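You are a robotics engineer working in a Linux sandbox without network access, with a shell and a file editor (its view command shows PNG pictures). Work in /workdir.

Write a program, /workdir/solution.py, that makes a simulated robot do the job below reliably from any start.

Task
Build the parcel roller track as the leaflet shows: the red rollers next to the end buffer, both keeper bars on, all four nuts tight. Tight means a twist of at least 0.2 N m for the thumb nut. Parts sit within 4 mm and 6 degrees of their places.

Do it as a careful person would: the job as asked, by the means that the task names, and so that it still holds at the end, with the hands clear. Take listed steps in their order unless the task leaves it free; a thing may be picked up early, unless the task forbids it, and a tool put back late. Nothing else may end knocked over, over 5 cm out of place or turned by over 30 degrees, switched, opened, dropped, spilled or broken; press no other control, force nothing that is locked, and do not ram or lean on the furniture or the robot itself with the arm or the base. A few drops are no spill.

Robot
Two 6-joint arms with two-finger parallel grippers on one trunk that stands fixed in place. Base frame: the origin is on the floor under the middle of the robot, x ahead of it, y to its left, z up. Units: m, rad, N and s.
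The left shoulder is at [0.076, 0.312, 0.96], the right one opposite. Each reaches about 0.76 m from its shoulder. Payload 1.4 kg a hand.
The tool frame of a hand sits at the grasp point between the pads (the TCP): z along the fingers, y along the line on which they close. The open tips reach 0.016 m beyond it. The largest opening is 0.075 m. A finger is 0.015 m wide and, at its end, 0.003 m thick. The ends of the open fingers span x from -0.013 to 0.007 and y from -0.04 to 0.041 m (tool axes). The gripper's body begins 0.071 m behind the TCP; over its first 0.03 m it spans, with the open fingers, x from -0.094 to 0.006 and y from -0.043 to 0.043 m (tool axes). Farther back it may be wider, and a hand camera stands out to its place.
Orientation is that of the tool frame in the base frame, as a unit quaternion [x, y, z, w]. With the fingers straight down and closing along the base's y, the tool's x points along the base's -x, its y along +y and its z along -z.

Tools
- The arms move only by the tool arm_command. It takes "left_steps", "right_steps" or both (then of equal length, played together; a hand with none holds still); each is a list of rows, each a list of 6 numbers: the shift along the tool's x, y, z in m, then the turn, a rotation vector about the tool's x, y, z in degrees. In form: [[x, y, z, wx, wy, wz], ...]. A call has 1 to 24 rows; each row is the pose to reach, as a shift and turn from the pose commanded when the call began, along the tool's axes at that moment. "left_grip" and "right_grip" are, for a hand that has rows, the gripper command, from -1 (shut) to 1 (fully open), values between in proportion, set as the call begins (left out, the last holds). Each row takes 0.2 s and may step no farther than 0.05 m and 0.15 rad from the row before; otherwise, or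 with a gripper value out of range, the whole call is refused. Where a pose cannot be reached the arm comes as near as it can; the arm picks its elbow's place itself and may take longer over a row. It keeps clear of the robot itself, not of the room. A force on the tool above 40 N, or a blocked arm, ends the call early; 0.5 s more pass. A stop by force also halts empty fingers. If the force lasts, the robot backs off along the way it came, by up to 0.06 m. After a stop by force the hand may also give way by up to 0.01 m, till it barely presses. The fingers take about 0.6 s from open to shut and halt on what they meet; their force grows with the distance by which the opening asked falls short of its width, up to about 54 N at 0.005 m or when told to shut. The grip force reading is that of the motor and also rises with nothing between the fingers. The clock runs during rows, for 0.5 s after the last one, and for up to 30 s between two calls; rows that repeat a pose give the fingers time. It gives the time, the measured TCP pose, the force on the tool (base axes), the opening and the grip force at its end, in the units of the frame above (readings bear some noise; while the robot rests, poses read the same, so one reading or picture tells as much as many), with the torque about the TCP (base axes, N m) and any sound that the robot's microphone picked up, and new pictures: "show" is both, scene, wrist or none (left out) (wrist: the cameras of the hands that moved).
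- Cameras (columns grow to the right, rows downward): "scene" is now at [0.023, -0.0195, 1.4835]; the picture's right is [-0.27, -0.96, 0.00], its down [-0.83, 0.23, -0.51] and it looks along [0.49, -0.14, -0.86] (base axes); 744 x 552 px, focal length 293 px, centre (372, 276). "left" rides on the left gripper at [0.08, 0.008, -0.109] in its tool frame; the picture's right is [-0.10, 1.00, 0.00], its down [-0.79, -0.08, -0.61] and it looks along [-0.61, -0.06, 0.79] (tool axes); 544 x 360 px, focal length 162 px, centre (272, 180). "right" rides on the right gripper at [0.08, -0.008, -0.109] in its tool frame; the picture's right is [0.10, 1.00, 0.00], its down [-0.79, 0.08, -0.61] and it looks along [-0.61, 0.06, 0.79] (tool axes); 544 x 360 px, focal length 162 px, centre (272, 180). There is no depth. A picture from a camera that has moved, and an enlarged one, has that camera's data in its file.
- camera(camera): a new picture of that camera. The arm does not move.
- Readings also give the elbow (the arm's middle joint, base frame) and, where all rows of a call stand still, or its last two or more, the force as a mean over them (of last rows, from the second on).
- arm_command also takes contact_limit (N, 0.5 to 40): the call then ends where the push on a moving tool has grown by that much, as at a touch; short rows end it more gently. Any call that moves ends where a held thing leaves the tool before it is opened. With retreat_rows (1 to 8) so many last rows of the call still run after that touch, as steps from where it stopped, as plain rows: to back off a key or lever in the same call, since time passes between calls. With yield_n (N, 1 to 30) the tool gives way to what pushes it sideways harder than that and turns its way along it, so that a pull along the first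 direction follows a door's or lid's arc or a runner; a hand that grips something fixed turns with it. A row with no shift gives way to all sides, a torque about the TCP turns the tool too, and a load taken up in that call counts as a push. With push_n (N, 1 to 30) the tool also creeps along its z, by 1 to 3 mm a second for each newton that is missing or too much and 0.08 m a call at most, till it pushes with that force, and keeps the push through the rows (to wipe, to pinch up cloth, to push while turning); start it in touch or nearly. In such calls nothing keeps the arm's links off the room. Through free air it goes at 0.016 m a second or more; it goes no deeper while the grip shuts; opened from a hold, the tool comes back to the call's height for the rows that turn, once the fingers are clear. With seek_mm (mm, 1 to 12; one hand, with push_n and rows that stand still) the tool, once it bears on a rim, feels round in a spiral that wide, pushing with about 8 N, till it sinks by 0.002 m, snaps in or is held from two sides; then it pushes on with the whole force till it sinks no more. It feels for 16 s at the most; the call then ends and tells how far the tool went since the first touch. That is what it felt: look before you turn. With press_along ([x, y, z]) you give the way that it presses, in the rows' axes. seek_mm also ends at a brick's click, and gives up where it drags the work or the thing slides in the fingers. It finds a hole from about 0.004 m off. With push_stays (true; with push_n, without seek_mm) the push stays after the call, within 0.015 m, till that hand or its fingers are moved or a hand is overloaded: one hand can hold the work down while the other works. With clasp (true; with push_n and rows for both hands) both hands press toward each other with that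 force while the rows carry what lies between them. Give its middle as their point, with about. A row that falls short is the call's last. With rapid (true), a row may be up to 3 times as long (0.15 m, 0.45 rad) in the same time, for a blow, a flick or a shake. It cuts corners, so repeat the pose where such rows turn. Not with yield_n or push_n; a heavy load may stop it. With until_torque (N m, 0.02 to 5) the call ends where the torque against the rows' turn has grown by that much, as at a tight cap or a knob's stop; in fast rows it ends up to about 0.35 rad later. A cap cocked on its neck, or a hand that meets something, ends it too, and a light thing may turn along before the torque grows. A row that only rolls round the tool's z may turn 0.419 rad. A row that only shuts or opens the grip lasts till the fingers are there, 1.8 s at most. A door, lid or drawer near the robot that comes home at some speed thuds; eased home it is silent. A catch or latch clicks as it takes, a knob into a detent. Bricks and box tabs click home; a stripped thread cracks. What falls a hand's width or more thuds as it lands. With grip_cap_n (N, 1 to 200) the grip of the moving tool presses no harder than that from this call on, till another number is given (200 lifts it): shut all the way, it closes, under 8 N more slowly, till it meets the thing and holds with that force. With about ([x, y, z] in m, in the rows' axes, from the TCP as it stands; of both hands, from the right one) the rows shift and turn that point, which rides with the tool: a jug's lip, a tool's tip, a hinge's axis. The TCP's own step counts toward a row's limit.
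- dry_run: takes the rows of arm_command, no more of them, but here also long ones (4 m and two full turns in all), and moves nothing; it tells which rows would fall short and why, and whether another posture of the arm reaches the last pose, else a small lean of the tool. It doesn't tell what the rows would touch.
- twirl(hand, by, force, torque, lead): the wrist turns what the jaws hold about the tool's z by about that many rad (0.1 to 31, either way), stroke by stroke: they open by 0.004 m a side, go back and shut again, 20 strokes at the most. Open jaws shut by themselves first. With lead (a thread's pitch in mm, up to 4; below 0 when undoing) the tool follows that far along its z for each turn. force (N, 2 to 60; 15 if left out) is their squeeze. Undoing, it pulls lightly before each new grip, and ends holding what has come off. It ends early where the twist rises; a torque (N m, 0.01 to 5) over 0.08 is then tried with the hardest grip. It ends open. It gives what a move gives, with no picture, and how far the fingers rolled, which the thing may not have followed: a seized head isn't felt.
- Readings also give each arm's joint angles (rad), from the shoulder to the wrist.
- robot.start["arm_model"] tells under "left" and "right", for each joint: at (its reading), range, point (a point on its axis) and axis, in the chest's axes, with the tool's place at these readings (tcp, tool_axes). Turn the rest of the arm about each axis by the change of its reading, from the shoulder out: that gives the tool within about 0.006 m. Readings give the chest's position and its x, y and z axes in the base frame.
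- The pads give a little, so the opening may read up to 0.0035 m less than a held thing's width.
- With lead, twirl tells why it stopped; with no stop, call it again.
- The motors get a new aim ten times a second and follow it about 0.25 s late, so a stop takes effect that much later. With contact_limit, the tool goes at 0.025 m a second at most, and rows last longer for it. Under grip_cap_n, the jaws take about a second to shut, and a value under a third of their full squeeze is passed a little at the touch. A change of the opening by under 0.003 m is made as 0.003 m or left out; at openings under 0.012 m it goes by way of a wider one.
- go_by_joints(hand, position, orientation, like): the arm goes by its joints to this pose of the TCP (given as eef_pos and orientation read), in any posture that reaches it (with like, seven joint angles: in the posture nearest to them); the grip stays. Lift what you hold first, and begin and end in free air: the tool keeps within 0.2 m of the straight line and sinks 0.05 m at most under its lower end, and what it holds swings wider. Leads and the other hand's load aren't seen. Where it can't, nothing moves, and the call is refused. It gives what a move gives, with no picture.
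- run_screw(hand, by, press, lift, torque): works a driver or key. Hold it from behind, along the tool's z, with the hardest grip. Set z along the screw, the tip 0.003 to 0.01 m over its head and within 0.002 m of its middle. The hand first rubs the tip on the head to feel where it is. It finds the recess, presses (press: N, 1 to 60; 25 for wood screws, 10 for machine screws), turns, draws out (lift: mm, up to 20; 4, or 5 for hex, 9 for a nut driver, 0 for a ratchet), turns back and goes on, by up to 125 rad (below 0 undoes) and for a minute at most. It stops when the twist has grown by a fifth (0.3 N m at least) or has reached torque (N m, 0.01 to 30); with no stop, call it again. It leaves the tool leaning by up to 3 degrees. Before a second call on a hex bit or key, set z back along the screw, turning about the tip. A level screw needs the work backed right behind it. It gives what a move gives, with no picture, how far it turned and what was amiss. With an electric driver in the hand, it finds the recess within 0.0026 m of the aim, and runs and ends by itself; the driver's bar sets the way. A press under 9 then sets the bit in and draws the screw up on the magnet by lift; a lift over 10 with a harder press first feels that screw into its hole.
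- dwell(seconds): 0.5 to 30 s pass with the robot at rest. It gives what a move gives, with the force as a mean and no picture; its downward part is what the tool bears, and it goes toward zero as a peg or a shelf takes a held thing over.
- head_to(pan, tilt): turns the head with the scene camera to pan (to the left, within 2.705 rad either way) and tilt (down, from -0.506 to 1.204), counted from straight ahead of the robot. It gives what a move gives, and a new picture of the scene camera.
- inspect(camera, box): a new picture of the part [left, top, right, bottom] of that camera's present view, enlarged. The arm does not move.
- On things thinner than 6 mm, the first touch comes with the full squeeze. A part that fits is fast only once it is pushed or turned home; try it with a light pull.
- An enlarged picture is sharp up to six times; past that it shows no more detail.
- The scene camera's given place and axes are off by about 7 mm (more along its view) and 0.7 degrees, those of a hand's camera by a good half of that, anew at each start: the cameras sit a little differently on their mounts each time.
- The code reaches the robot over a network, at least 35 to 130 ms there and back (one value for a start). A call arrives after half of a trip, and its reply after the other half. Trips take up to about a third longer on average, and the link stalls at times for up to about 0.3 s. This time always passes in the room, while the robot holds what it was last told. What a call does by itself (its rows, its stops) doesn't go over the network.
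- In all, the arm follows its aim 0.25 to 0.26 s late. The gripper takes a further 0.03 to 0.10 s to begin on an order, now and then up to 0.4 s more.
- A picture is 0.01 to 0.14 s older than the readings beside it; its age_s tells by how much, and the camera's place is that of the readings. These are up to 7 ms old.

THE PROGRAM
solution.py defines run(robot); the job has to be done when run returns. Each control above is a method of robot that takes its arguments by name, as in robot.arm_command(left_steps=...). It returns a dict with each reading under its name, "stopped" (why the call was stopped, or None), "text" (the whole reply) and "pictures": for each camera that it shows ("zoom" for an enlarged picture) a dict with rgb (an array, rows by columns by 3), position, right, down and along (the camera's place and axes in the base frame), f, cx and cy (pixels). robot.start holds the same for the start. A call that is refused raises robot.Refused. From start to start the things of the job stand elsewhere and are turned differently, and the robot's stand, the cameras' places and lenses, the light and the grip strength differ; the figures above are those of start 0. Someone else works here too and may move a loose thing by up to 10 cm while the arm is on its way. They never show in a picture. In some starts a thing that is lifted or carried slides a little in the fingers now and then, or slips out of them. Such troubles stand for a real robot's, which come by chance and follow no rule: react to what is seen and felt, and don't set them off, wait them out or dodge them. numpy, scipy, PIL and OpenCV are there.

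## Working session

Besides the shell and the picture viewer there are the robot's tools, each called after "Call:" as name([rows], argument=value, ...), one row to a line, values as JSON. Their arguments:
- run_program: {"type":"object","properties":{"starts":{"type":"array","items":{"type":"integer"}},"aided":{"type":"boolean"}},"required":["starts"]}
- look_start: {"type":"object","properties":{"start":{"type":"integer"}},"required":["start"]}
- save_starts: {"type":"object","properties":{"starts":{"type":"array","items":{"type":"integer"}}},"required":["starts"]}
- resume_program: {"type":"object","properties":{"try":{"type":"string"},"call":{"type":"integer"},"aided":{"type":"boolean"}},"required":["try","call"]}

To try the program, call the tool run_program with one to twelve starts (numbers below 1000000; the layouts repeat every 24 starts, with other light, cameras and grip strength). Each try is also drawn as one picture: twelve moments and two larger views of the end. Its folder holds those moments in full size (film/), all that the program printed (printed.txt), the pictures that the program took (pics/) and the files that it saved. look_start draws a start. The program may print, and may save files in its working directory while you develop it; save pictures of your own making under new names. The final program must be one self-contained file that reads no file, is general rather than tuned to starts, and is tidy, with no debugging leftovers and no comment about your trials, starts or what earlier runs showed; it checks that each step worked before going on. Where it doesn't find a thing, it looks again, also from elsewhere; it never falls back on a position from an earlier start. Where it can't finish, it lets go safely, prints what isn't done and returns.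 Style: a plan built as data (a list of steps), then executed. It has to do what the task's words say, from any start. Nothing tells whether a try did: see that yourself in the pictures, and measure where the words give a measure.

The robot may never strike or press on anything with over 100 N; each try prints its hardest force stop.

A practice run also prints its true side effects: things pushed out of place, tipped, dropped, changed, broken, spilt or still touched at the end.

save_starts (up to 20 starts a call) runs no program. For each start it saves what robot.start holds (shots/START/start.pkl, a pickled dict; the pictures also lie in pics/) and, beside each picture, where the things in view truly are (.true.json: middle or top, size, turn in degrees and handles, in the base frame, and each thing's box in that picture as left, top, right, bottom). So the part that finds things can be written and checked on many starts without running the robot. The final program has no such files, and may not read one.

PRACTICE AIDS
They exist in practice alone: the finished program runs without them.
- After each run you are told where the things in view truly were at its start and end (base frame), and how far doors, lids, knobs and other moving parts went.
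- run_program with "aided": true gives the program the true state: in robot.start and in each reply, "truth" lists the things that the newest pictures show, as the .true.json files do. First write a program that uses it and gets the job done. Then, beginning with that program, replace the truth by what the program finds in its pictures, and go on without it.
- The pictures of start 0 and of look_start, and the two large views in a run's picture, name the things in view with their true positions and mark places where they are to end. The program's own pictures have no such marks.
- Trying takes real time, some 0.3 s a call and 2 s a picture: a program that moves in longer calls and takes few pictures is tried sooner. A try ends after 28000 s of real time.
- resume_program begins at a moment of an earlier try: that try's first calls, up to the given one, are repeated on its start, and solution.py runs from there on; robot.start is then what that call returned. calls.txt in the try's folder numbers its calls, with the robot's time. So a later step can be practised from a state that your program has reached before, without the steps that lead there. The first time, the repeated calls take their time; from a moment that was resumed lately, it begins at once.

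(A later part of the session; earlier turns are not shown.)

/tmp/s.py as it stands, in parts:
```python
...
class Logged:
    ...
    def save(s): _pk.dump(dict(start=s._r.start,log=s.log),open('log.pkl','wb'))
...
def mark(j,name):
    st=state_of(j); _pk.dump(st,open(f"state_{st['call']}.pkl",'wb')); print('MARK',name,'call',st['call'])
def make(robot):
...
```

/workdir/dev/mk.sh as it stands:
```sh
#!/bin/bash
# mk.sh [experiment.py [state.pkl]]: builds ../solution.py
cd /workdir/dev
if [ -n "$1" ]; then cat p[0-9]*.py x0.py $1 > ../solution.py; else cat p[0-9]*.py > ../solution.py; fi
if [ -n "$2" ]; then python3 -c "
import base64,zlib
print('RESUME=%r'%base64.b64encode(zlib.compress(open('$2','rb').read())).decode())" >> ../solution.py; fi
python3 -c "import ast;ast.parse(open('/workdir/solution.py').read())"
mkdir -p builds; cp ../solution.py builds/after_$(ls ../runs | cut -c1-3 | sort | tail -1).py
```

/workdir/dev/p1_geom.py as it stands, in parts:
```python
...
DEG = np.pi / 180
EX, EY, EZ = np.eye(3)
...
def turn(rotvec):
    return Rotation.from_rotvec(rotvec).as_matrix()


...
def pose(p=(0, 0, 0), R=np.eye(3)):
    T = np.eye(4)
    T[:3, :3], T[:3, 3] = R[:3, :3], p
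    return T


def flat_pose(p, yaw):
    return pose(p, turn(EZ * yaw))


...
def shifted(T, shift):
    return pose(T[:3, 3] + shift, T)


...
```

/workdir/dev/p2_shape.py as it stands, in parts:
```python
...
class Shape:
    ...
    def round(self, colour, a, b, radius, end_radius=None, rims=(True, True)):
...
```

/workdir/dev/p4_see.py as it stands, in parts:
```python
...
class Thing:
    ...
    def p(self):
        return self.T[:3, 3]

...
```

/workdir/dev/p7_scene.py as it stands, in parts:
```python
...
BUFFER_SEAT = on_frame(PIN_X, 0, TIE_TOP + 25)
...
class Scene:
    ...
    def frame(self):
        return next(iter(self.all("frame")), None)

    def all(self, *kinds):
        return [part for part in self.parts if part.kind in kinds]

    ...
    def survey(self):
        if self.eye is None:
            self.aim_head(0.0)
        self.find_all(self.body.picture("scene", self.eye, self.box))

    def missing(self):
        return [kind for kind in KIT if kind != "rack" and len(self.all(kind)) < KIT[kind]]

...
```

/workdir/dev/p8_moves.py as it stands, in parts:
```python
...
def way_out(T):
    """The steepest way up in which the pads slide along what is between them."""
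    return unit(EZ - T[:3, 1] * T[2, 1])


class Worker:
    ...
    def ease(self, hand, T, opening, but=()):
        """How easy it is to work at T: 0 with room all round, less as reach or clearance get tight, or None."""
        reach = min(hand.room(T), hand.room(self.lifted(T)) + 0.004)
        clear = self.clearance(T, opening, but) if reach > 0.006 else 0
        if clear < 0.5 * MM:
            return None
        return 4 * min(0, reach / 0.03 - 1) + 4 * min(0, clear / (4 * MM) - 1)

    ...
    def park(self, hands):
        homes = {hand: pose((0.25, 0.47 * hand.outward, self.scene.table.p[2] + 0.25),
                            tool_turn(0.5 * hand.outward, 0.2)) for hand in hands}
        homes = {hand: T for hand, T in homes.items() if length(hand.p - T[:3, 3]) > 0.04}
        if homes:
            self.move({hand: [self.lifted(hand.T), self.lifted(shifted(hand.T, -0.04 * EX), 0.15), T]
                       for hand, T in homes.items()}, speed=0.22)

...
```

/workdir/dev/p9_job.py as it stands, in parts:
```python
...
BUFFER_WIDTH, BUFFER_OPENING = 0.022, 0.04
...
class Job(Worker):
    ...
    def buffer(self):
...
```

```bash
cd /workdir/dev; cat p7_scene.py p8_moves.py
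```

```text
# ---------------------------------------------------------------- what lies where

def on_frame(x, y, z):
    return pose(np.array([x, y, z]) * MM)


ROLLER_SEATS = [on_frame(x, 0, AXLE_Z) for x in SLOTS]
BAR_SEATS = [on_frame(np.mean(STUDS), y, RAIL_TOP + 8) for y in (-RAIL_Y, RAIL_Y)]
NUT_SEATS = [on_frame(x, y, RAIL_TOP + 16 + 9) for y in (-RAIL_Y, RAIL_Y) for x in STUDS]
BUFFER_SEAT = on_frame(PIN_X, 0, TIE_TOP + 25)
RACK_SEATS = [on_frame(x, 0, RACK_AXLE_Z) for x in RACK_SLOTS]
ROLLERS = ("steel", "red")
KIT = {"frame": 1, "rack": 2, "steel": 6, "red": 2, "bar": 2, "nut": 4, "buffer": 1}
COLOURS = {"frame": BLUE, "rack": WOOD, "steel": STEEL, "red": RED, "bar": YELLOW, "nut": BLACK, "buffer": BLACK}


def colour_match(picture, things, thing):
    """How well the picture's colours agree with the thing's, where it should be in sight (0 to 1)."""
    (shape, T), = picture.place([thing])
    outline = np.clip(picture.project(apply(T, shape.points)), 0, picture.size - 1)
    grid = np.stack(np.meshgrid(*np.linspace(outline.min(0), outline.max(0), 45).T), -1).reshape(-1, 2)
    rays = picture.rays(grid)
    depth, colour, _ = cast([(shape, T)], rays)
    hit = np.flatnonzero(np.isfinite(depth))
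    hit = hit[depth[hit] < cast(picture.place([t for t in things if t is not thing]), rays[hit])[0]]
    if len(hit) < 10:
        return 0.0
    return likeness(picture.sample(grid[None, hit], 1)[0], picture.green)[np.arange(len(hit)), colour[hit]].mean()


class Scene:
    """The parts on the table, found in the scene camera's picture and followed up in the hands' pictures."""

    USUAL_HEIGHT = 0.74     # of a workbench: the first guess, which the fit corrects

    def __init__(self, body):
        self.body, self.parts = body, []
        self.table = Thing("table", pose(EZ * self.USUAL_HEIGHT))
        self.eye, self.box, self.outline, self.levelled = None, None, None, False

    @property
    def things(self):
        return self.parts + [t for hand in self.body.hands for t in [hand] + hand.fingers]

    @property
    def frame(self):
        return next(iter(self.all("frame")), None)

    def all(self, *kinds):
        return [part for part in self.parts if part.kind in kinds]

    def add(self, kind, local, parent):
        self.parts.append(Thing(kind, parent.T @ local, parent))
        return self.parts[-1]

    def remove(self, part):
        self.parts = [other for other in self.parts if part not in other.line]

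    def at(self, holder, seat):
        """The part that sits in a seat of the frame or a rack."""
        return next((part for part in self.parts
                     if part.parent is holder and length((part.local[:3, 3] - seat[:3, 3])[:2]) < 6 * MM), None)

    def on_level(self, picture, pixels, height):
        """Where the pixels' rays meet the level at that height over the table (x, y)."""
        T = picture.camera.T
        rays = picture.rays(pixels) @ T[:3, :3].T
        return T[:2, 3] + rays[:, :2] * ((self.table.p[2] + height - T[2, 3]) / np.minimum(rays[:, 2], -0.05))[:, None]

    def table_mask(self, picture, like):
        lit = (like[..., TABLE] > 0.6) & (picture.rgb[..., 1] > 0.6 * picture.green[1])
        lit = cv2.morphologyEx(lit.astype(np.uint8), cv2.MORPH_OPEN, np.ones((5, 5), np.uint8))
        outlines = cv2.findContours(lit, cv2.RETR_EXTERNAL, cv2.CHAIN_APPROX_SIMPLE)[0]
        mask = np.zeros(lit.shape, np.uint8)
        if outlines:
            largest = max(map(cv2.contourArea, outlines))
            hull = cv2.convexHull(np.vstack([o for o in outlines if cv2.contourArea(o) > 0.05 * largest]))
            self.outline = self.on_level(picture, hull[:, 0] + 0.5, 0).astype(np.float32)
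            cv2.fillConvexPoly(mask, hull, 1)
        return mask > 0

    def patches(self, picture, mask, height, join):
        """The patches of a mask that no known thing explains, as rectangles on a level: middle, size and yaw."""
        known = np.isfinite(cast(picture.place(self.things), picture.rays(np.c_[columns, rows] + 0.5))[0])
        mask = mask.astype(np.uint8)
        mask[rows[known], columns[known]] = 0
        mask = cv2.morphologyEx(mask, cv2.MORPH_OPEN, np.ones((3, 3), np.uint8))
        width = 2 * int(join * picture.f / 2) + 1
        count, labels = cv2.connectedComponents(cv2.dilate(mask, np.ones((width, width), np.uint8)))
        points, labels = self.on_level(picture, np.c_[columns, rows] + 0.5, height), labels[rows, columns]
        for label in np.argsort(-np.bincount(labels, minlength=count)):
            if (labels == label).sum() > (0.012 * picture.f) ** 2:
                middle, (a, b), angle = cv2.minAreaRect(points[labels == label].astype(np.float32))
                yield np.array(middle), np.array([max(a, b), min(a, b)]), (angle + 90 * (a < b)) * DEG

    def guesses(self, picture, kind, mask):
        """Poses on the table that the unexplained patches of the kind's colour suggest."""
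        shape = SHAPES[kind]
        size = shape.high - shape.low
        rest = {"frame": 0, "rack": 0, "nut": 9 * MM}.get(kind, -shape.low[2])
        own, join = np.sort(size[:2])[::-1], {"frame": 0.03, "rack": 0.035}.get(kind, 0.002)
        turns = {"frame": (0, np.pi), "rack": (0, np.pi / 2)}.get(kind, (np.pi / 2 * (size[1] > size[0]),))
        for middle, seen, yaw in self.patches(picture, mask, rest + (shape.high + shape.low)[2] / 2, join):
            if 0.55 * own[0] < seen[0] < 1.3 * own[0] + size[2]:
                spare = seen - own - np.clip(seen - own, 0, size[2])
                options = [(0, -s / 2, s / 2) if abs(s) > 0.015 else (0,) for s in spare]
                yield [flat_pose([*middle, rest], yaw) @ flat_pose([x, y, 0], extra)
                       for x in options[0] for y in options[1] for extra in turns]

    def fill(self, picture, holder, seats, kinds, rises=(0,)):
        """Adds the parts that the picture shows in a holder's empty seats, or that much above them."""
        for seat in seats:
            if not self.at(holder, seat):
                options = [Thing(kind, holder.T @ shifted(seat, EZ * rise), holder) for kind in kinds for rise in rises]
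                matches = [colour_match(picture, self.things, option) for option in options]
                if max(matches) > 0.55:
                    self.parts.append(options[np.argmax(matches)])

    def tried(self, picture, kind, local, load):
        """Fits a part from a guess of its pose and its load. Gives its score, and the part with what it truly holds."""
        part = self.add(kind, local, self.table)
        group = [part] + [self.add(*item, part) for item in load]
        doubts = {part: flat_doubt(10, 0 if kind == "nut" else 8)}
        if kind == "frame" and not self.levelled:
            doubts[picture.camera] = doubt((0, 0, 15), 0)
        level = picture.camera.local
        fit([picture], self.things, doubts, (0.025, 0.014, 0.008), group)
        if kind == "rack":
            self.fill(picture, part, RACK_SEATS, ROLLERS)
        elif kind == "frame":
            self.parts = [other for other in self.parts
                          if other.parent is not part or colour_match(picture, self.things, other) > 0.5]
            self.fill(picture, part, BAR_SEATS, ("bar",))
            self.fill(picture, part, ROLLER_SEATS, ROLLERS)
            if all(self.at(part, seat) for seat in BAR_SEATS):
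                self.fill(picture, part, NUT_SEATS, ("nut",), (0, 0.006))
                self.fill(picture, part, [BUFFER_SEAT], ("buffer",))
        group = [other for other in self.parts if part in other.line]
        score = fit([picture], self.things, doubts, (0.006, 0.004), group) * colour_match(picture, self.things, part)
        self.remove(part)
        level, picture.camera.local = picture.camera.local, level
        return score, group, level

    def find_all(self, picture):
        """Finds anew all that is not in a hand. What the frame was known to hold is checked and kept."""
        frame = self.frame
        load = [(part.kind, part.local) for part in self.parts if part.parent is frame]
        self.parts = [part for part in self.parts if part.parent in self.body.hands]
        like = likeness(cv2.GaussianBlur(picture.rgb, (0, 0), 0.8), picture.green)
        inside = self.table_mask(picture, like)
        for kind in ("frame", "rack", "bar", "buffer", "nut", "red", "steel"):
            mask = (like[..., COLOURS[kind]] > 0.5) & inside
            while len(self.all(kind)) < KIT[kind]:
                guesses = list(self.guesses(picture, kind, mask))[:8]
                if kind == "frame" and frame:
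                    guesses.append([frame.local])
                found = [max((self.tried(picture, kind, T, load * (kind == "frame")) for T in options),
                             key=lambda trial: trial[0]) for options in guesses]
                found = sorted((trial for trial in found if trial[0] > 0.3), key=lambda trial: -trial[0])
                if not found:
                    break
                for score, group, picture.camera.local in found[:KIT[kind] - len(self.all(kind))]:
                    self.parts += group
                    group[0].score = score
        doubts = {part: flat_doubt(3, 0 if part.kind == "nut" else 2) for part in self.parts if part.parent is self.table}
        if self.frame and not self.levelled:
            doubts.update({self.table: doubt((0, 0, 3), 0), picture.camera: doubt(7, 0.5)})
            self.levelled = True
        if doubts:
            fit([picture], self.things, doubts, (0.008, 0.005, 0.004))

    def aim_head(self, pan):
        """Turns the head to the table, and picks the part of its view round the blue frame."""
        shot = self.body.call("head_to", pan=pan, tilt=0.98)["pictures"]["scene"]
        self.eye, self.levelled = Thing("camera", told_pose(shot)), False
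        picture = self.body.developed("scene", shot, self.eye)
        like = likeness(cv2.GaussianBlur(picture.rgb, (0, 0), 0.8), picture.green)
        self.parts, self.box = [], None
        mask = (like[..., BLUE] > 0.5) & self.table_mask(picture, like)
        for middle, size, _ in self.patches(picture, mask, 0.03, 0.03):
            if size[0] > 0.3:
                corners = [[*middle + (x, y), self.table.p[2]] for x in (-0.26, 0.3) for y in (-0.56, 0.56)]
                pixels = picture.project(apply(inv(self.eye.T), corners))
                half = picture.size / 2 * min(1, (np.ptp(pixels, axis=0) / picture.size).max())
                centre = np.clip((pixels.min(0) + pixels.max(0)) / 2, half, picture.size - half)
                self.box = np.r_[centre - half, centre + half]
                return

    def survey(self):
        if self.eye is None:
            self.aim_head(0.0)
        self.find_all(self.body.picture("scene", self.eye, self.box))

    def missing(self):
        return [kind for kind in KIT if kind != "rack" and len(self.all(kind)) < KIT[kind]]

    def close_up(self, hand, picture, point):
        """An enlarged picture of a hand's camera, round a point."""
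        centre, half = picture.project(apply(inv(hand.camera.T), point)), picture.size / 9
        centre = np.clip(centre, half, picture.size - half)
        return self.body.picture(hand.side, hand.camera, np.r_[centre - half, centre + half])

    def calibrate(self, hand, picture):
        """Finds where the camera truly sits on the hand, from the outlines of the fingers."""
        things, before = [hand] + hand.fingers, hand.camera.local
        fit([picture], things, {hand.camera: doubt((3, 3, 6), 0)}, (0.1, 0.07, 0.04, 0.02), hand.fingers)
        pictures = [picture, self.close_up(hand, picture, hand.p)]
        share = fit(pictures, things, {hand.camera: doubt((3, 3, 6), 0.1)}, (0.02, 0.012, 0.006), hand.fingers)
        hand.calibrated = share > 0.6
        if not hand.calibrated:
            hand.camera.local = before

    def search(self, pictures, doubts, wanted, movers, slack, step, wide=False):
        """Fits from where things should be; if that does not convince, more widely and with the movers shifted."""
        before, best = {thing: thing.local for thing in doubts}, None
        for attempt, shift in enumerate([0 * EX, 0 * EX, EX, -EX, EZ, -EZ, EY, -EY][wide:], wide):
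            for thing in doubts:
                thing.local = shifted(before[thing], step * shift * (thing in movers))
            share = fit(pictures, self.things, doubts, slack if attempt else slack[2:], wanted)
            agreed = best and all(length((thing.local - best[1][thing])[:3, 3]) < 2 * MM for thing in movers)
            if not best or share > best[0]:
                best = share, {thing: thing.local for thing in doubts}
            if share > (0.5 if agreed else 0.72):
                break
        for thing, local in best[1].items():
            thing.local = local
        self.attempts.append(attempt + 1)

    def doubt_about(self, part):
        """How far a part may be from where it is thought to be, on what carries it."""
        spin = part.kind != "nut"
        if part.parent is self.table:
            return flat_doubt(2, spin)
        if part.grips:
            return doubt(3, (3, 3 * (part.kind not in ROLLERS), 3 * spin))
        return {"bar": doubt((5, 2, 2), (0, 0.5, 0.5)), "nut": doubt((0.5, 0.5, 3), (1, 1, 0)),
                "buffer": doubt((1, 1, 3), 1)}.get(part.kind, doubt((0.3, 1.5, 0.2), (0.1, 0, 0.2)))

    def look(self, hands, zoom_on=None):
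        """Fits the hands, what they hold and the parts near them to new pictures of the hands' cameras."""
        pictures = [self.body.picture(hand.side, hand.camera) for hand in hands]
        for hand, picture in zip(hands, pictures):
            if not hand.calibrated and hand.opening > 0.02 and not any(hand in part.grips for part in self.parts):
                self.calibrate(hand, picture)
        held = [part for part in self.parts if part.grips]
        for part in held:
            part.follow()
        near = [part for part in self.parts
                if any(part.shape.distance(apply(inv(part.T), [hand.p]))[0] < 0.22 for hand in hands)]
        doubts = {hand: hand.unsure() for hand in hands} | {part: self.doubt_about(part) for part in near}
        small = [part for part in near if len(part.grips) == 1]
        self.attempts = []
        self.search(pictures, {thing: d for thing, d in doubts.items() if thing not in small},
                    [part for part in near if part not in small], hands, (0.14, 0.09, 0.05, 0.025, 0.012), 0.012,
                    any(doubts[hand][3:].max() > 1.5 * DEG for hand in hands))
        for part in small:
            self.search(pictures, {part: doubts[part]}, [part], [part], (0.07, 0.04, 0.02, 0.012), 0.005)
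        if zoom_on is not None:
            pictures += [self.close_up(hand, picture, zoom_on.p) for hand, picture in zip(hands, pictures)]
        share = fit(pictures, self.things, doubts, (0.012,) if zoom_on is None else (0.012, 0.006), near)
        for hand in hands:
            hand.learn()
        for part in held:
            part.hold(part.grips)
        self.pictures = pictures
        return share


# ---------------------------------------------------------------- moves among the parts

class Trouble(Exception):
    """A step did not go as planned."""


def way_out(T):
    """The steepest way up in which the pads slide along what is between them."""
    return unit(EZ - T[:3, 1] * T[2, 1])


class Worker:
    """Reaching, taking and letting go, each checked by the readings or a picture."""

    CARRY = 0.115       # height of the TCP over the table on the way

    def __init__(self, robot):
        self.body = Body(robot)
        self.scene = Scene(self.body)
        self.hands = self.body.hands

    def held(self, hand):
        return next((part for part in self.scene.parts if part.parent is hand), None)

    def lifted(self, T, height=CARRY):
        return shifted(T, EZ * max(0.0, self.scene.table.p[2] + height - T[2, 3]))

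    def clearance(self, T, opening, but=()):
        """How far a hand at T stays from the table and the parts."""
        skin = apply(T, hand_skin(opening))
        room = skin[:, 2].min() - self.scene.table.p[2]
        for part in self.scene.parts:
            if part not in but and part.parent not in self.hands:
                points = apply(inv(part.T), skin)
                points = points[np.all((points > part.shape.low - 0.01) & (points < part.shape.high + 0.01), 1)]
                room = min(room, part.shape.distance(points).min(initial=1))
        return room

    def ease(self, hand, T, opening, but=()):
        """How easy it is to work at T: 0 with room all round, less as reach or clearance get tight, or None."""
        reach = min(hand.room(T), hand.room(self.lifted(T)) + 0.004)
        clear = self.clearance(T, opening, but) if reach > 0.006 else 0
        if clear < 0.5 * MM:
            return None
        return 4 * min(0, reach / 0.03 - 1) + 4 * min(0, clear / (4 * MM) - 1)

    def move(self, ways, **options):
        """Takes the hands through lists of true poses."""
        stopped = self.body.move({hand: [hand.reading_for(T) for T in way] for hand, way in ways.items()}, **options)
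        if stopped:
            raise Trouble(f"a move was stopped: {stopped}")

    def travel(self, goals, **options):
        """Up, across and down to the goals. Hands that have none get out of the way first."""
        self.park([hand for hand in self.hands if hand not in goals])
        self.move({hand: [self.lifted(hand.T), self.lifted(T), T] for hand, T in goals.items()}, **options)
        for hand in goals:
            if not hand.aim_known or length(gap(hand.aim, hand.read)[:3]) > 0.012:
                hand.aim, hand.aim_known = hand.read, True

    def park(self, hands):
        homes = {hand: pose((0.25, 0.47 * hand.outward, self.scene.table.p[2] + 0.25),
                            tool_turn(0.5 * hand.outward, 0.2)) for hand in hands}
        homes = {hand: T for hand, T in homes.items() if length(hand.p - T[:3, 3]) > 0.04}
        if homes:
            self.move({hand: [self.lifted(hand.T), self.lifted(shifted(hand.T, -0.04 * EX), 0.15), T]
                       for hand, T in homes.items()}, speed=0.22)

    def step_to(self, goals, speed=0.05, **options):
        """Moves the aims by what the hands lack to their goals."""
        ways = {hand: [nudged(hand.aim, gap(hand.read, hand.reading_for(T)))] for hand, T in goals.items()}
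        stopped = self.body.move(ways, speed=speed, **options)
        if stopped:
            raise Trouble(f"a move was stopped: {stopped}")

    def settle(self, goals, within, tries=4):
        """Corrects until the hands are at their goals, within the given shifts and turns in the base's axes."""
        for _ in range(tries):
            off = {hand: T for hand, T in goals.items() if np.any(np.abs(gap(hand.T, T)) > within)}
            if not off:
                return True
            self.step_to(off)
        return False

    def grip(self, hands, opening):
        self.body.play({hand: [hand.aim] for hand in hands}, opening=opening)

    def see(self, hands, *parts, zoom_on=None):
        """Looks with the hands' cameras, and makes sure that the parts are where they were thought to be."""
        self.scene.look(hands, zoom_on)
        for part in parts:
            witnesses = [part] + [bar for bar in self.scene.all("bar") if bar.parent is part and bar.sought > 50]
            if not any(witness.sought >= 12 and witness.share >= 0.5 for witness in witnesses):
                raise Trouble(f"the {part.kind} is not where it was ({part.seen} of {part.sought} edge points)")

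    def take(self, part, grasps, opening, width, hover, askew=0.0):
        """Takes a part; grasps gives each hand's pose in the part's axes. Askew, it may stay that much wider."""
        hands = list(grasps)

        def goals(back=0.0):
            return {hand: shifted(part.T @ G, back * way_out(part.T @ G)) for hand, G in grasps.items()}

        if not all(hand.calibrated for hand in hands):
            self.travel({hand: self.lifted(T) for hand, T in goals(hover).items()}, opening=opening)
            self.see(hands, part)
            self.move({hand: [T] for hand, T in goals(hover).items()})
        else:
            self.travel(goals(hover), opening=opening)
        self.see(hands, part)
        self.settle(goals(hover), doubt((2, 2, 6), 1.5), 2)
        self.step_to(goals())
        self.settle(goals(), doubt((2.5, 2.5, 2), 1.5), 2)
        self.note("at grasp", goals())
        if any(length(hand.p - T[:3, 3]) > 6 * MM for hand, T in goals().items()):
            raise Trouble(f"the fingers do not get down round the {part.kind}")
        self.grip(hands, 0)
        if any(not width - 5 * MM < hand.opening < width + askew + 3 * MM for hand in hands):
            raise Trouble(f"the fingers did not shut on the {part.kind}")
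        part.put(part.T, hands[0])
        part.hold(hands)
        for hand, G in part.grips.items():
            G[:3, 3] += G[:3, 1] * (G[:3, 1] @ (grasps[hand] - G)[:3, 3])
        part.follow()

    def goals(self, part, holder, seat, height):
        """The hands' poses that have the part which they grip at a height over its seat."""
        return {hand: shifted(holder.T @ seat @ G, EZ * height) for hand, G in part.grips.items()}

    def bring_over(self, part, holder, seat, height):
        hands = list(part.grips)
        self.move({hand: [shifted(hand.T, 0.03 * EZ)] for hand in hands}, speed=0.08)
        self.travel(self.goals(part, holder, seat, height))
        self.see(hands, part, holder)

    def misses(self, part, seat):
        """How far the hands are from holding the part in its seat on the frame: sideways and upward."""
        misses = np.array([hand.p - T[:3, 3] for hand, T in self.goals(part, self.scene.frame, seat, 0.0).items()])
        print("   %.0f miss" % self.body.reply.get("time", 0), " | ".join(fmt(m) for m in misses), *[h.force for h in part.grips])
        return np.linalg.norm(misses[:, :2], axis=1).max(), misses[:, 2].max()

    def onto_pins(self, part, seat, depth):
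        """Lowers a part until its holes have caught the studs or pins, whose tips it meets that high over its seat.

        A single camera is least sure along its line of sight, so later tries aim a little nearer and farther.
        """
        frame, hands = self.scene.frame, list(part.grips)

        def lower(height):
            self.step_to(self.goals(part, frame, aim, depth + height))
            return self.misses(part, aim)

        self.bring_over(part, frame, seat, depth + 0.016)
        sight = unit(hands[0].camera.T[:3, 2] * (1, 1, 0)) @ frame.T[:3, :3] * (len(hands) == 1)
        for attempt, aside in enumerate((0, 0, 0, 2, -2, 0, 3.5, -3.5, 0, 0)):
            aim = shifted(seat, sight * aside * MM)
            lower(0.008)
            self.see(hands, part, frame, zoom_on=part if len(hands) == 1 else None)
            if lower(0.003)[0] < (1.5 + attempt / 4) * MM:
                sunk = depth - lower(-0.008)[1]
                if sunk > 0.0035 or sunk > 0.001 and depth - lower(-0.008)[1] > 0.0035:
                    return
            self.move({hand: [T] for hand, T in self.goals(part, frame, aim, depth + 0.02).items()}, speed=0.05)
        raise Trouble(f"the {part.kind} does not go onto its pins")

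    def slide_down(self, part, seat):
        """Works a part down its pins, level and with a small shake, since it can catch on the way."""
        frame, hands, rows = self.scene.frame, list(part.grips), np.arange(1, 25)
        shake = np.c_[4 * np.sin(rows * 2 * np.pi / 5), 3 * np.sin(rows * 2 * np.pi / 12.5), 0 * rows] * MM
        shake *= np.minimum(1, (24 - rows) / 5)[:, None]
        height = self.misses(part, seat)[1]
        for _ in range(8):
            goals = self.goals(part, frame, seat, max(-0.003, height - 0.014))
            steps = {hand: gap(hand.read, hand.reading_for(T)) for hand, T in goals.items()}
            self.body.play({hand: [shifted(nudged(hand.aim, step * min(1, k / 14)), v) for k, v in zip(rows, shake)]
                            for hand, step in steps.items()})
            before, height = height, self.misses(part, seat)[1]
            if height < 0.003:
                return
            if before - height < 0.003:
                self.move({hand: [T] for hand, T in self.goals(part, frame, seat, height + 0.006).items()}, speed=0.05)
                self.see(hands, part, frame)
                height = self.misses(part, seat)[1]
        raise Trouble(f"the {part.kind} sticks on its pins")

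    def let_go(self, part, holder, opening, back):
        hands = list(part.grips)
        part.follow()
        part.put(part.T, holder)
        part.hold([])
        self.grip(hands, opening)
        self.withdraw(hands, back)

    def withdraw(self, hands, back):
        self.move({hand: [shifted(hand.T, back * way_out(hand.T))] for hand in hands}, speed=0.08)

    def note(self, text, goals):
        for hand, T in goals.items():
            print(f"  {self.body.reply.get('time', 0):.0f} {text} {hand.side[0]} off {fmt(gap(T, hand.T))} | lag {fmt(gap(hand.aim, hand.read))} F {hand.force} open {hand.opening}")
```

```bash
cd /workdir/dev; cat p9_job.py; cat t_k.py t_l.py lib.py dry.py
```

```text
# ---------------------------------------------------------------- the steps of the job

ROLLER_WIDTH, ROLLER_OPENING = 0.0282, 0.039
BAR_WIDTH, BAR_OPENING = 0.016, 0.027
NUT_WIDTH, NUT_OPENING = 0.0266, 0.04
BUFFER_WIDTH, BUFFER_OPENING = 0.022, 0.04
PITCH = 0.001
TWIST = 0.42        # N m beyond the arm's own friction: twice what the leaflet asks
BAR_LEANS = (0, 10, 20, 25, 30, 35)


def bar_grasp(hand, T, lean):
    """The grasp by the hole on the hand's side of a bar that lies at T, with the camera beyond the bar's end."""
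    end = hand.outward * np.sign(T[1, 0])
    return pose(np.array([end * (BAR_HOLE + lean / 8), 0, 12]) * MM, tool_turn(np.pi * (end > 0), lean * DEG))


def nut_grasp(p, yaw, lean):
    """The hand's pose round an upright nut whose middle is at p."""
    return flat_pose(p, yaw) @ pose(np.array([-lean / 6, 0, 13.5]) * MM, tool_turn(0, lean * DEG))


def buffer_grasp(side, tip, lean, along):
    """A grasp across the buffer's thickness with the fingers tipped towards its +x, and the opening that it needs."""
    tilt, gap_mm = turn(-EY * tip * DEG), 9
    cos, _, sin = across = tilt @ EX
    R = tilt @ tool_turn(side * np.pi / 2, lean * DEG)
    lowest = -20 + (gap_mm + 3) * sin + 6 * abs(np.sin(lean * DEG))
    near_tip = np.array([-11, along, max(lowest, 25 - (30 + 22 * sin) / cos)])
    width = ((11, 0, 25) - near_tip) @ across
    return pose((near_tip + across * width / 2 - 16 * R[:, 2]) * MM, R), (width + 2 * gap_mm) * MM


class Job(Worker):

    def roller_move(self, hand, roller, holder, seat, start=None):
        """The easiest way for a hand to move a roller into a seat: (ease, grasp, seat as turned for it), or None."""
        start = roller.T if start is None else start
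        toward = np.sign(start[:3, 1] @ (hand.chain.base - start[:3, 3]))
        target = holder.T @ seat
        target = target @ flat_pose((0, 0, 0), np.pi * (np.sign(target[:3, 1] @ (hand.chain.base - target[:3, 3])) != toward))
        best = None
        for offset in (0, 15, 30):
            for lean in (20, 10, 0, 30, 37):
                base = -abs(lean - 15) / 25 - offset / 20
                if best and base <= best[0]:
                    continue
                G = pose(np.array([0, toward * offset, 6]) * MM, tool_turn(-toward * np.pi / 2, lean * DEG))
                ends = [self.easiest_spin(hand, T, G, roller) for T in (start, target)]
                if all(ends) and (not best or base + ends[0][0] + ends[1][0] > best[0]):
                    best = base + ends[0][0] + ends[1][0], ends[0][1] @ G, inv(holder.T) @ target @ ends[1][1] @ inv(ends[0][1])
        return best

    def easiest_spin(self, hand, T, G, roller):
        """A roller may be held from any side: the easiest turn of the grasp G about its axis."""
        best = None
        for angle in (0, 10, -10, 20, -20, 30, -30):
            if not best or -abs(angle) / 15 > best[0]:
                spin = pose(R=turn(EY * angle * DEG))
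                ease = self.ease(hand, T @ spin @ G, ROLLER_OPENING, [roller])
                if ease is not None and (not best or ease - abs(angle) / 15 > best[0]):
                    best = ease - abs(angle) / 15, spin
        return best

    def carry_roller(self, hand, roller, holder, seat, move):
        _, grasp, turned_seat = move
        self.take(roller, {hand: grasp}, ROLLER_OPENING, ROLLER_WIDTH, 0.035)

        def goal(height):
            return {hand: shifted(holder.T @ turned_seat @ inv(roller.local), EZ * height)}

        self.move({hand: [shifted(hand.T, 0.03 * EZ)]}, speed=0.08)
        self.travel(goal(0.028))
        self.see([hand], roller, holder)
        print("  in hand", fmt(gap(inv(grasp), roller.local)), roller.share, holder.share)
        self.settle(goal(0.028), doubt((2, 2, 8), 1), 2)
        self.step_to(goal(0.012))
        self.settle(goal(0.012), doubt((1.5, 1, 3), 0.6), 3)
        self.note("over slot", goal(0.012))
        self.step_to(goal(-0.003))
        self.note("in slot", goal(0))
        self.let_go(roller, holder, ROLLER_OPENING, 0.035)
        roller.local = seat
        self.see([hand], roller)
        print("  seated", fmt(gap(seat, roller.local)), roller.share)

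    def deliver(self, rollers, holder, seat):
        """Brings one of the rollers into a seat, by way of a free slot of the frame if one hand cannot do it."""
        scene = self.scene
        for group in rollers:
            options = [(move, hand, roller) for roller in group for hand in self.hands
                       if (move := self.roller_move(hand, roller, holder, seat))]
            if options:
                move, hand, roller = max(options, key=lambda option: option[0][0])
                print("move", hand.side, roller.kind, roller.p, "ease %.2f" % move[0])
                return self.carry_roller(hand, roller, holder, seat, move)
        options = []
        for roller in [roller for group in rollers for roller in group]:
            for stop in (stop for stop in ROLLER_SEATS if stop is not seat and not scene.at(scene.frame, stop)):
                for first, second in (self.hands, self.hands[::-1]):
                    there = self.roller_move(first, roller, scene.frame, stop)
                    onward = there and self.roller_move(second, roller, holder, seat, scene.frame.T @ stop)
                    if onward:
                        options.append((there[0] + onward[0], first, roller, stop, there))
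        if not options:
            raise Trouble("no hand reaches both a roller and its slot")
        ease, hand, roller, stop, move = max(options, key=lambda option: option[0])
        print("relay", hand.side, roller.kind, roller.p, "ease %.2f" % ease, stop[0, 3])
        self.carry_roller(hand, roller, scene.frame, stop, move)
        self.deliver([[roller]], holder, seat)

    def spare(self, kind):
        """The rollers of a kind that are not yet in a slot of their own: those at the buffer's end, and the others."""
        frame = self.scene.frame
        placed = [self.scene.at(frame, seat) for seat in (ROLLER_SEATS[6:] if kind == "red" else ROLLER_SEATS[:6])]
        loose = [roller for roller in self.scene.all(kind) if roller not in placed]
        return [[roller for roller in loose if ((inv(frame.T) @ roller.T)[0, 3] > 0.1) == end] for end in (True, False)]

    def roller(self, kind, slot):
        frame, seat = self.scene.frame, ROLLER_SEATS[slot]
        if not self.scene.at(frame, seat):
            self.deliver(self.spare(kind), frame, seat)

    def gather_reds(self):
        """Moves the red rollers to the rack at the buffer's end, while there are slots free to hand them over in."""
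        scene = self.scene
        rack = max(scene.all("rack"), key=lambda rack: (inv(scene.frame.T) @ rack.T)[0, 3])
        for roller in self.spare("red")[1]:
            self.deliver([[roller]], rack, next(seat for seat in RACK_SEATS if not scene.at(rack, seat)))

    def bar_seats(self):
        """The seats of the bars: on the near rail and on the far one."""
        return sorted(BAR_SEATS, key=lambda seat: (self.scene.frame.T @ seat)[0, 3])

    def loose_bars(self):
        """The bars that are not on their studs: the one next to the frame first, one on the rollers last."""
        frame = self.scene.frame
        loose = [bar for bar in self.scene.all("bar") if all(bar is not self.scene.at(frame, seat) for seat in BAR_SEATS)]
        return sorted(loose, key=lambda bar: (bar.parent is frame, length(bar.p - frame.p)))

    def bar_grasps(self, bar, place):
        """Each hand's easiest grasp by one of the bar's holes that also serves with the bar at that place."""
        grasps = {}
        for hand in self.hands:
            options = []
            for lean in BAR_LEANS:
                G = bar_grasp(hand, bar.T, lean)
                eases = [self.ease(hand, T @ G, BAR_OPENING, [bar]) for T in (bar.T, place)]
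                if None not in eases:
                    options.append((sum(eases) - abs(lean - 20) / 30, G))
            if not options:
                raise Trouble(f"the {hand.side} hand does not reach a keeper bar or its place")
            ease, grasps[hand] = max(options, key=lambda option: option[0])
            print("bar grasp", hand.side, "ease %.2f" % ease, "lean %.0f" % (np.arccos(-grasps[hand][2, 2]) / DEG))
        return grasps

    def take_bar(self, bar, seat):
        """Takes a bar in both hands. Gives the seat, turned end for end if the bar lies the other way round."""
        frame = self.scene.frame
        seat = seat @ flat_pose((0, 0, 0), np.pi * (bar.T[:3, 0] @ frame.T[:3, 0] < 0))
        self.take(bar, self.bar_grasps(bar, frame.T @ seat), BAR_OPENING, BAR_WIDTH, 0.03)
        return seat

    def pull_needed(self):
        """How far the frame has to come towards the robot for the hands to work at its far rail."""
        place = self.scene.frame.T @ self.bar_seats()[1] @ pose(EZ * 0.035)
        for pull in np.arange(0, 0.2, 0.005):
            T = shifted(place, -pull * EX)
            if all(max(hand.room(T @ bar_grasp(hand, T, lean)) for lean in BAR_LEANS) > 0.02 for hand in self.hands):
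                return pull
        raise Trouble("the frame's far rail cannot be brought within reach")

    def clear_front(self):
        """Lays the second bar on the rollers if it lies where the frame has to be pulled."""
        scene, frame, pull = self.scene, self.scene.frame, self.pull_needed()
        near, far = self.bar_seats()
        for bar in self.loose_bars()[not scene.at(frame, near):]:
            ends = apply(inv(frame.T) @ bar.T, np.outer((-1, 1), EX) * BAR_HOLE * MM)
            room = (ends[:, 1] * np.sign(near[1, 3])).min() - abs(near[1, 3])
            print("pull", pull, "room", room)
            if pull and 0 < room < pull + 0.04:
                seat = self.take_bar(bar, on_frame(np.mean(STUDS), 25 * np.sign(near[1, 3]), AXLE_Z + 14.1 + 8))
                self.bring_over(bar, frame, seat, 0.02)
                self.step_to(self.goals(bar, frame, seat, -0.003))
                self.let_go(bar, frame, BAR_OPENING, 0.035)
                self.see(self.hands, bar)

    def bar(self, which):
        frame, seat = self.scene.frame, self.bar_seats()[which == "far"]
        if not self.scene.at(frame, seat):
            bar = self.loose_bars()[0]
            seat = self.take_bar(bar, seat)
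            self.onto_pins(bar, seat, (STUD_TOP - RAIL_TOP) * MM)
            self.slide_down(bar, seat)
            self.let_go(bar, frame, BAR_OPENING, 0.035)
            bar.local = seat
            self.see(self.hands, bar)

    def pull_frame(self):
        """Draws the frame nearer by the bar on its near studs, until the far studs are within reach."""
        frame, pull = self.scene.frame, self.pull_needed()
        if pull > 0.005 and not self.scene.at(frame, self.bar_seats()[1]):
            bar = self.scene.at(frame, self.bar_seats()[0])
            seat = self.take_bar(bar, self.bar_seats()[0])
            goals = self.goals(bar, frame, seat, 0.0)
            for k in range(25):
                left = {hand: (hand.p - T[:3, 3])[0] + pull + 0.003 for hand, T in goals.items()}
                self.note("pull", goals)
                if max(left.values()) < 0.004:
                    break
                ahead = max(0.0, np.mean(list(left.values())) - 0.015)
                self.step_to({hand: shifted(T, (ahead - pull - 0.003) * EX) for hand, T in goals.items()}, speed=0.04)
            self.body.move({hand: [hand.read] for hand in self.hands}, speed=0.05)
            self.note("relaxed", goals)
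            bar.follow()
            moved = bar.T @ inv(seat)
            frame.put(flat_pose([*moved[:2, 3], frame.p[2]], yaw_of(moved)))
            self.let_go(bar, frame, BAR_OPENING, 0.035)
            bar.local = seat
            self.see(self.hands, frame, bar)
            print("frame now", frame.p, yaw_of(frame.T) / DEG, self.pull_needed())

    def stroke_range(self, hand, place, lean):
        """The longest run of yaws in which a hand can work at a nut's place: its lowest and its highest."""
        yaws = np.arange(-150, 151, 5) * DEG
        ok = [min(hand.room(nut_grasp(place + EZ * rise, yaw, lean)) for rise in (0, 0.03)) > 0.014 for yaw in yaws]
        runs = np.flatnonzero(np.diff(np.r_[0, ok, 0])).reshape(-1, 2)
        return yaws[max(runs, key=np.ptp) - (0, 1)] if len(runs) else np.zeros(2)

    def nut_work(self, seat):
        """The hand for a nut's seat, its lean, and the yaws at which its strokes begin and end."""
        place = (self.scene.frame.T @ seat)[:3, 3]
        hand = min(self.hands, key=lambda hand: length(hand.chain.base - place))
        ranges = {lean: self.stroke_range(hand, place, lean) for lean in (10, 20, 30, 35)}
        lean = max(ranges, key=lambda lean: min(np.ptp(ranges[lean]), 190 * DEG) - lean * DEG / 2)
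        half = min(np.ptp(ranges[lean]), 180 * DEG) / 2
        if half < 15 * DEG:
            raise Trouble("a stud is out of reach")
        return hand, lean, ranges[lean].mean() + half, ranges[lean].mean() - half

    def take_nut(self, hand, lean):
        options = []
        for nut in self.scene.all("nut"):
            for yaw in np.arange(-120, 121, 15) * DEG if nut.parent is self.scene.table else ():
                T = nut_grasp(nut.p, yaw, lean)
                ease = self.ease(hand, T, NUT_OPENING, [nut])
                if ease is not None:
                    options.append((ease - abs(yaw) / 2 - 5 * length(nut.p - hand.chain.base), nut, T))
        if not options:
            raise Trouble(f"the {hand.side} hand reaches no nut")
        ease, nut, T = max(options, key=lambda option: option[0])
        self.take(nut, {hand: inv(nut.T) @ T}, NUT_OPENING, NUT_WIDTH, 0.03)
        return nut

    def nut(self, index):
        frame, seat = self.scene.frame, NUT_SEATS[index]
        hand, lean, begin, end = self.nut_work(seat)
        print("nut", index, hand.side, lean, begin / DEG, end / DEG)
        nut = self.scene.at(frame, seat)
        if nut:
            self.travel({hand: nut_grasp(nut.p + 0.03 * EZ, begin, lean)}, opening=NUT_OPENING)
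        else:
            nut = self.take_nut(hand, lean)
            spin = begin - yaw_of(frame.T @ seat @ nut.grips[hand] @ pose(R=DOWN))
            self.onto_pins(nut, seat @ flat_pose((0, 0, 0), spin), (STUD_TOP - RAIL_TOP - 16) * MM)
            self.let_go(nut, frame, NUT_OPENING, 0.002)
            nut.local = shifted(seat, EZ * (nut.local - seat)[2, 3])
        self.screw_down(hand, nut, seat, lean, begin, end)
        self.withdraw([hand], 0.035)

    def screw_down(self, hand, nut, seat, lean, begin, end):
        """Turns a nut stroke by stroke until it sits on the bar and stands a firm twist."""
        def arc(first, last, rise=0.0):
            yaws = np.linspace(first, last, int(abs(last - first) / 0.27) + 2)[1:]
            return [hand.reading_for(nut_grasp(nut.p + rise * EZ, yaw, lean)) for yaw in yaws]

        def yaw():
            return yaw_of(hand.T @ pose(R=DOWN))

        def height():
            return (nut.local - seat)[2, 3]

        free, turned, snug = [0.1], 0.0, False
        for stroke in range(80):
            if stroke < 2 or stroke % 4 == 0 or snug:
                self.see([hand], nut, zoom_on=nut if snug else None)
            print("  %.0f stroke" % self.body.reply.get("time", 0), stroke, "h %.1f" % (height() / MM), "off", fmt(gap(nut_grasp(nut.p, begin, lean), hand.T)))
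            self.settle({hand: nut_grasp(nut.p, begin, lean)}, doubt((2.5, 2.5, 1.5), 2), 3)
            start = hand.aim
            self.grip([hand], 0)
            if abs(hand.opening - NUT_WIDTH) > 0.004:
                raise Trouble("the fingers did not shut on the nut")
            tight = snug and self.twist(hand, nut, np.median(free) + TWIST)
            snug = not tight and bool(self.body.move({hand: arc(yaw(), end, -0.001)}, until_torque=0.2))
            print("    ", "TIGHT" if tight else "snug" if snug else "", "yaw %.0f" % (yaw() / DEG), "Tz", hand.torque[2], "lag", fmt(gap(hand.aim, hand.read)), hand.force, self.body.reply["stopped"])
            free += [] if snug else [hand.torque[2]]
            self.grip([hand], NUT_OPENING)
            if tight:
                return
            turned += begin - yaw()
            sunk = np.clip(PITCH * (begin - yaw()) / (2 * np.pi), 0, max(height(), 0))
            nut.local = shifted(nut.local, -sunk * EZ)
            if turned > 2 * np.pi * 10:
                break
            if stroke < 1:
                self.see([hand], nut)
            self.body.move({hand: arc(yaw(), begin, 0.002)[:-1] + [shifted(start, -sunk * EZ)]})
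        raise Trouble("a nut does not get tight")

    def twist(self, hand, nut, torque):
        """Turns a nut on in small steps. Tells whether the twist reached that torque."""
        for _ in range(7):
            centre = apply(hand.aim @ inv(hand.T), nut.p)
            self.body.play({hand: [pose(centre, turn(-EZ * 5 * DEG)) @ pose(-centre) @ hand.aim]})
            print("      twist", hand.torque[2], fmt(gap(hand.aim, hand.read)))
            if hand.torque[2] > torque:
                return True
        return False

    def buffer_hold(self, T, buffer, tips):
        """The easiest way to take the buffer standing at T: (ease, hand, grasp, opening, tip), or None."""
        best = None
        for tip, lean, along, side, hand in product(tips, (0, 20, -20, 35), (0, -15, 15), (-1, 1), self.hands):
            base = -tip / 8 - abs(lean) / 25 - abs(along) / 25
            if best and base <= best[0]:
                continue
            G, opening = buffer_grasp(side, tip, lean, along)
            ease = self.ease(hand, T @ G, opening, [buffer])
            hover = shifted(T @ G, 0.05 * way_out(T @ G))
            if ease is not None and (not best or base + ease > best[0]) and self.ease(hand, hover, opening) is not None:
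                best = base + ease, hand, G, opening, tip
                self.info = tip, lean, along, side, round(ease, 2)
        return best

    def take_buffer(self, buffer):
        """Takes the buffer, with the fingers tipped as far as the reach needs. The pads then turn it towards their plane."""
        away = buffer.p - min((hand.chain.base for hand in self.hands), key=lambda base: length(base - buffer.p))
        buffer.put(buffer.T @ flat_pose((0, 0, 0), np.pi * (buffer.T[:3, 0] @ away < 0)))
        hold = self.buffer_hold(buffer.T, buffer, range(0, 60, 4))
        if not hold:
            raise Trouble("no hand reaches the end buffer")
        _, hand, G, opening, tip = hold
        print("buffer grasp", hand.side, self.info, opening)
        self.take(buffer, {hand: G}, opening, BUFFER_WIDTH, 0.05, askew=opening - BUFFER_OPENING)
        rest = np.clip((hand.opening + 0.001 - BUFFER_WIDTH) / 0.02, 0, tip * DEG)
        edge, across = np.array([11, 0, 25]) * MM, turn(-EY * tip * DEG) @ EX
        onto_pad = across * (hand.opening / 2 - across @ (edge - buffer.grips[hand][:3, 3]))
        buffer.put(buffer.T @ pose(edge + onto_pad, turn(EY * (rest - tip * DEG))) @ pose(-edge))
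        buffer.hold([hand])
        print("  opening", hand.opening, "rest", rest / DEG, fmt(gap(np.eye(4), buffer.local)))
        self.withdraw([hand], 0.05)
        self.see([hand], buffer, zoom_on=buffer)
        print("  in hand", fmt(gap(np.eye(4), buffer.local)), "tilt", np.arcsin(buffer.local[1, 2]) / DEG, buffer.share, hand.opening)
        return hand

    def buffer(self):
        frame = self.scene.frame
        if not self.scene.at(frame, BUFFER_SEAT):
            buffer = self.scene.all("buffer")[0]
            hand = self.take_buffer(buffer)
            seats = [BUFFER_SEAT @ flat_pose((0, 0, 0), yaw) for yaw in (0, np.pi)]
            seat = max(seats, key=lambda seat: hand.room(frame.T @ seat @ buffer.grips[hand]))
            self.onto_pins(buffer, seat, (PIN_TOP - TIE_TOP) * MM)
            self.slide_down(buffer, seat)
            self.let_go(buffer, frame, BUFFER_OPENING, 0.045)
            buffer.local = seat
            self.see([hand], buffer, zoom_on=buffer)
            print("  seated", fmt(gap(seat, buffer.local)), buffer.share)
from lib import *
W=pickle.load(open('worlds.pkl','rb'))
def built(s):
    j=Job(type('R',(),{'start':loads(7,s)['start']})); sc=j.scene; sc.table.local=W[s][0]; sc.outline=W[s][2]
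    for k,T in W[s][1]:
        if k in('frame','rack','buffer'): sc.parts.append(Thing(k,T,sc.table))
    f=sc.frame; pull=j.pull_needed(); f.put(shifted(f.T,-pull*EX))
    for k,seats in (('steel',ROLLER_SEATS),('bar',BAR_SEATS),('nut',NUT_SEATS)):
        for seat in seats: sc.add(k,seat,f)
    return j,pull
def grasp(T,side,tip,lean,along,swing,opening):
    away=np.sign(T[0,0]); R=turn(EZ*swing*DEG)@tool_turn(side*np.pi/2,lean*DEG,side*tip*DEG)
    R=turn(EZ*np.pi*(away<0))@R
    return R,away
if __name__=='__main__':
  for s in range(12):
    j,pull=built(s); b=j.scene.all('buffer')[0]; txt=''
    T=b.T@flat_pose((0,0,0),np.pi*(b.T[0,0]<0))
    for h in j.hands:
        res=[]
        for side in (-1,1):
          for leans,alongs,swings in (((0,),(0,),(0,)),((-20,0,20,35),(-15,0,15),(0,)),((-20,0,20,35),(-15,0,15),(-15,0,15))):
            best=None
            for tip in range(0,70,3):
                for lean in leans:
                    for along in alongs:
                      for sw in swings:
                        R=turn(EZ*sw*DEG)@turn(-EY*tip*DEG)@tool_turn(side*np.pi/2,lean*DEG)
                        G=pose(np.array([0,along,8])*MM,R)
                        if h.room(T@G)>0.012: best=best or (tip,lean,along,sw)
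                if best: break
            res.append(best)
        if any(res): txt+='\n     '+h.side+' '+str(res)
    print(s,'pull %.0f'%(pull*1e3),b.p[:2],'%.0f'%(yaw_of(T)/DEG),txt)
from t_k import *
import time
for s in range(12):
    j,pull=built(s); b=j.scene.all('buffer')[0]
    T=b.T@flat_pose((0,0,0),np.pi*(b.T[0,0]<0)); b.put(T); t=time.time()
    h=j.buffer_hold(T,b,range(0,60,4))
    print(s,h and (h[1].side,j.info,round(h[3],3),'room %.3f'%h[1].room(T@h[2]),'clear %.4f'%j.clearance(T@h[2],h[3]),[round(h[1].room(j.scene.frame.T@BUFFER_SEAT@flat_pose((0,0,0),y)@turn4@h[2]),3) for y in (0,np.pi) for turn4 in [pose(R=turn(EY*h[4]*DEG))]]),'%.1fs'%(time.time()-t))
import glob as _g, os as _o
for _f in sorted(_g.glob(_o.path.dirname(_o.path.abspath(__file__))+'/p[0-9]*.py')):
    exec(compile(open(_f).read(),_f,'exec'))
np.set_printoptions(precision=4,suppress=True,linewidth=170)
import pickle
def load(n,name='log.pkl'):
    return pickle.load(open(_g.glob(f'/workdir/runs/{n:03d}_*/{name}')[0],'rb'))
def overlay(picture,things,mag=2,reach=4,wanted=None):
    placed=picture.place(things)
    owner,local,X,across,be,af,sg=visible_edges(picture,placed,[i for i,t in enumerate(things) if (t in wanted if wanted else t.kind not in('hand','finger'))],1)
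    im=cv2.resize(np.clip((picture.rgb/255)**0.8*255,0,255).astype(np.uint8),None,fx=mag,fy=mag,interpolation=cv2.INTER_CUBIC)
    if len(owner):
        px=picture.project(X); found,ok=find_edges(picture,px,across,be,af,sg,1,reach)
        for p,f,o in zip(px,found,ok):
            c=(255,0,0) if not o else (0,255,0) if length(p-f)<1 else (255,255,0)
            cv2.circle(im,tuple(((p*mag-0.5)*16).astype(int)),12,c,-1,cv2.LINE_AA,4)
            if o and length(p-f)>=1: cv2.line(im,tuple((p*mag).astype(int)),tuple((f*mag).astype(int)),(255,0,255))
    return im
from mont import montage
def loads(n,s): return pickle.load(open(f'/workdir/runs/{n:03d}_start{s}/log.pkl','rb'))
import os
G={}; exec(open('/workdir/solution.py').read(),G)
class R:
    start={}; Refused=Exception
    def __getattr__(s,n): raise SystemExit('first call '+n)
os.chdir('/tmp'); G['run'](R())
```

```bash
cd /workdir/dev; python3 - <<'E'
s=open('p9_job.py').read()
old="""            ease = self.ease(hand, T @ G, opening, [buffer])
            hover = shifted(T @ G, 0.05 * way_out(T @ G))
            if ease is not None and (not best or base + ease > best[0]) and self.ease(hand, hover, opening) is not None:
                best = base + ease, hand, G, opening, tip
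                self.info = tip, lean, along, side, round(ease, 2)
"""
new="""            ease = self.ease(hand, T @ G, opening, [buffer])
            if ease is None or self.ease(hand, shifted(T @ G, 0.05 * way_out(T @ G)), opening) is None:
                continue
            upright = pose(R=turn(EY * tip * DEG)) @ G
            ends = [self.ease(hand, self.scene.frame.T @ seat @ upright, BUFFER_OPENING, [buffer]) for seat in BUFFER_SEATS]
            ease += max((end for end in ends if end is not None), default=-np.inf)
            if base + ease > (best[0] if best else -np.inf):
                best = base + ease, hand, G, opening, tip
                self.info = tip, lean, along, side, round(ease, 2)
"""
assert old in s
s=s.replace(old,new)
s=s.replace("""            seats = [BUFFER_SEAT @ flat_pose((0, 0, 0), yaw) for yaw in (0, np.pi)]
            seat = max(seats, key""","""            seat = max(BUFFER_SEATS, key""")
s=s.replace("BAR_LEANS = (0, 10, 20, 25, 30, 35)\n","BAR_LEANS = (0, 10, 20, 25, 30, 35)\nBUFFER_SEATS = [BUFFER_SEAT @ flat_pose((0, 0, 0), yaw) for yaw in (0, np.pi)]\n")
open('p9_job.py','w').write(s)
E
python3 t_l.py
cat > e15.py <<'E'
def run(robot):
    robot=Logged(robot)
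    try:
        j=make(robot); s=j.scene
        s.survey(); print(s.missing(), [(p.kind,p.p) for p in s.all('buffer','frame')])
        try: j.buffer()
        except Trouble as t: print('TROUBLE',t)
        else: j.park(j.hands); mark(j,'buffer')
    finally:
        robot.save()
E
./mk.sh e15.py ../runs/021_start0/state_886.pkl; python3 dry.py
```

```text
0 ('right', (32, 0, 0, 1, 0), np.float64(0.057), 'room 0.045', 'clear 0.0051', [np.float64(0.065), np.float64(-0.178)]) 0.3s
1 ('right', (24, 35, 0, 1, 0), np.float64(0.053), 'room 0.038', 'clear 0.0051', [np.float64(0.161), np.float64(-0.168)]) 0.3s
2 ('right', (36, 0, 0, -1, 0), np.float64(0.058), 'room 0.041', 'clear 0.0051', [np.float64(-0.164), np.float64(0.059)]) 0.2s
3 ('right', (24, 35, 0, 1, 0), np.float64(0.053), 'room 0.042', 'clear 0.0051', [np.float64(0.149), np.float64(-0.182)]) 0.2s
4 ('right', (28, 0, 0, 1, 0), np.float64(0.056), 'room 0.048', 'clear 0.0051', [np.float64(0.071), np.float64(-0.169)]) 0.2s
5 ('right', (24, 0, 15, -1, 0), np.float64(0.054), 'room 0.044', 'clear 0.0051', [np.float64(-0.18), np.float64(0.079)]) 0.2s
6 ('right', (44, 0, 0, -1, 0), np.float64(0.059), 'room 0.042', 'clear 0.0051', [np.float64(-0.169), np.float64(0.055)]) 0.3s
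7 ('right', (40, 0, 0, -1, 0), np.float64(0.059), 'room 0.033', 'clear 0.0051', [np.float64(-0.174), np.float64(0.065)]) 0.3s
8 ('right', (20, 0, 0, 1, np.float64(-0.31)), np.float64(0.052), 'room 0.037', 'clear 0.0060', [np.float64(0.075), np.float64(-0.152)]) 0.2s
9 ('right', (32, 0, 0, -1, np.float64(-0.31)), np.float64(0.057), 'room 0.033', 'clear 0.0051', [np.float64(-0.137), np.float64(0.081)]) 0.3s
10 ('right', (36, 0, 0, 1, np.float64(-0.41)), np.float64(0.058), 'room 0.027', 'clear 0.0051', [np.float64(0.045), np.float64(-0.139)]) 0.3s
11 ('right', (48, 0, 0, 1, 0), np.float64(0.06), 'room 0.035', 'clear 0.0051', [np.float64(0.058), np.float64(-0.159)]) 0.3sfirst call inspect
```

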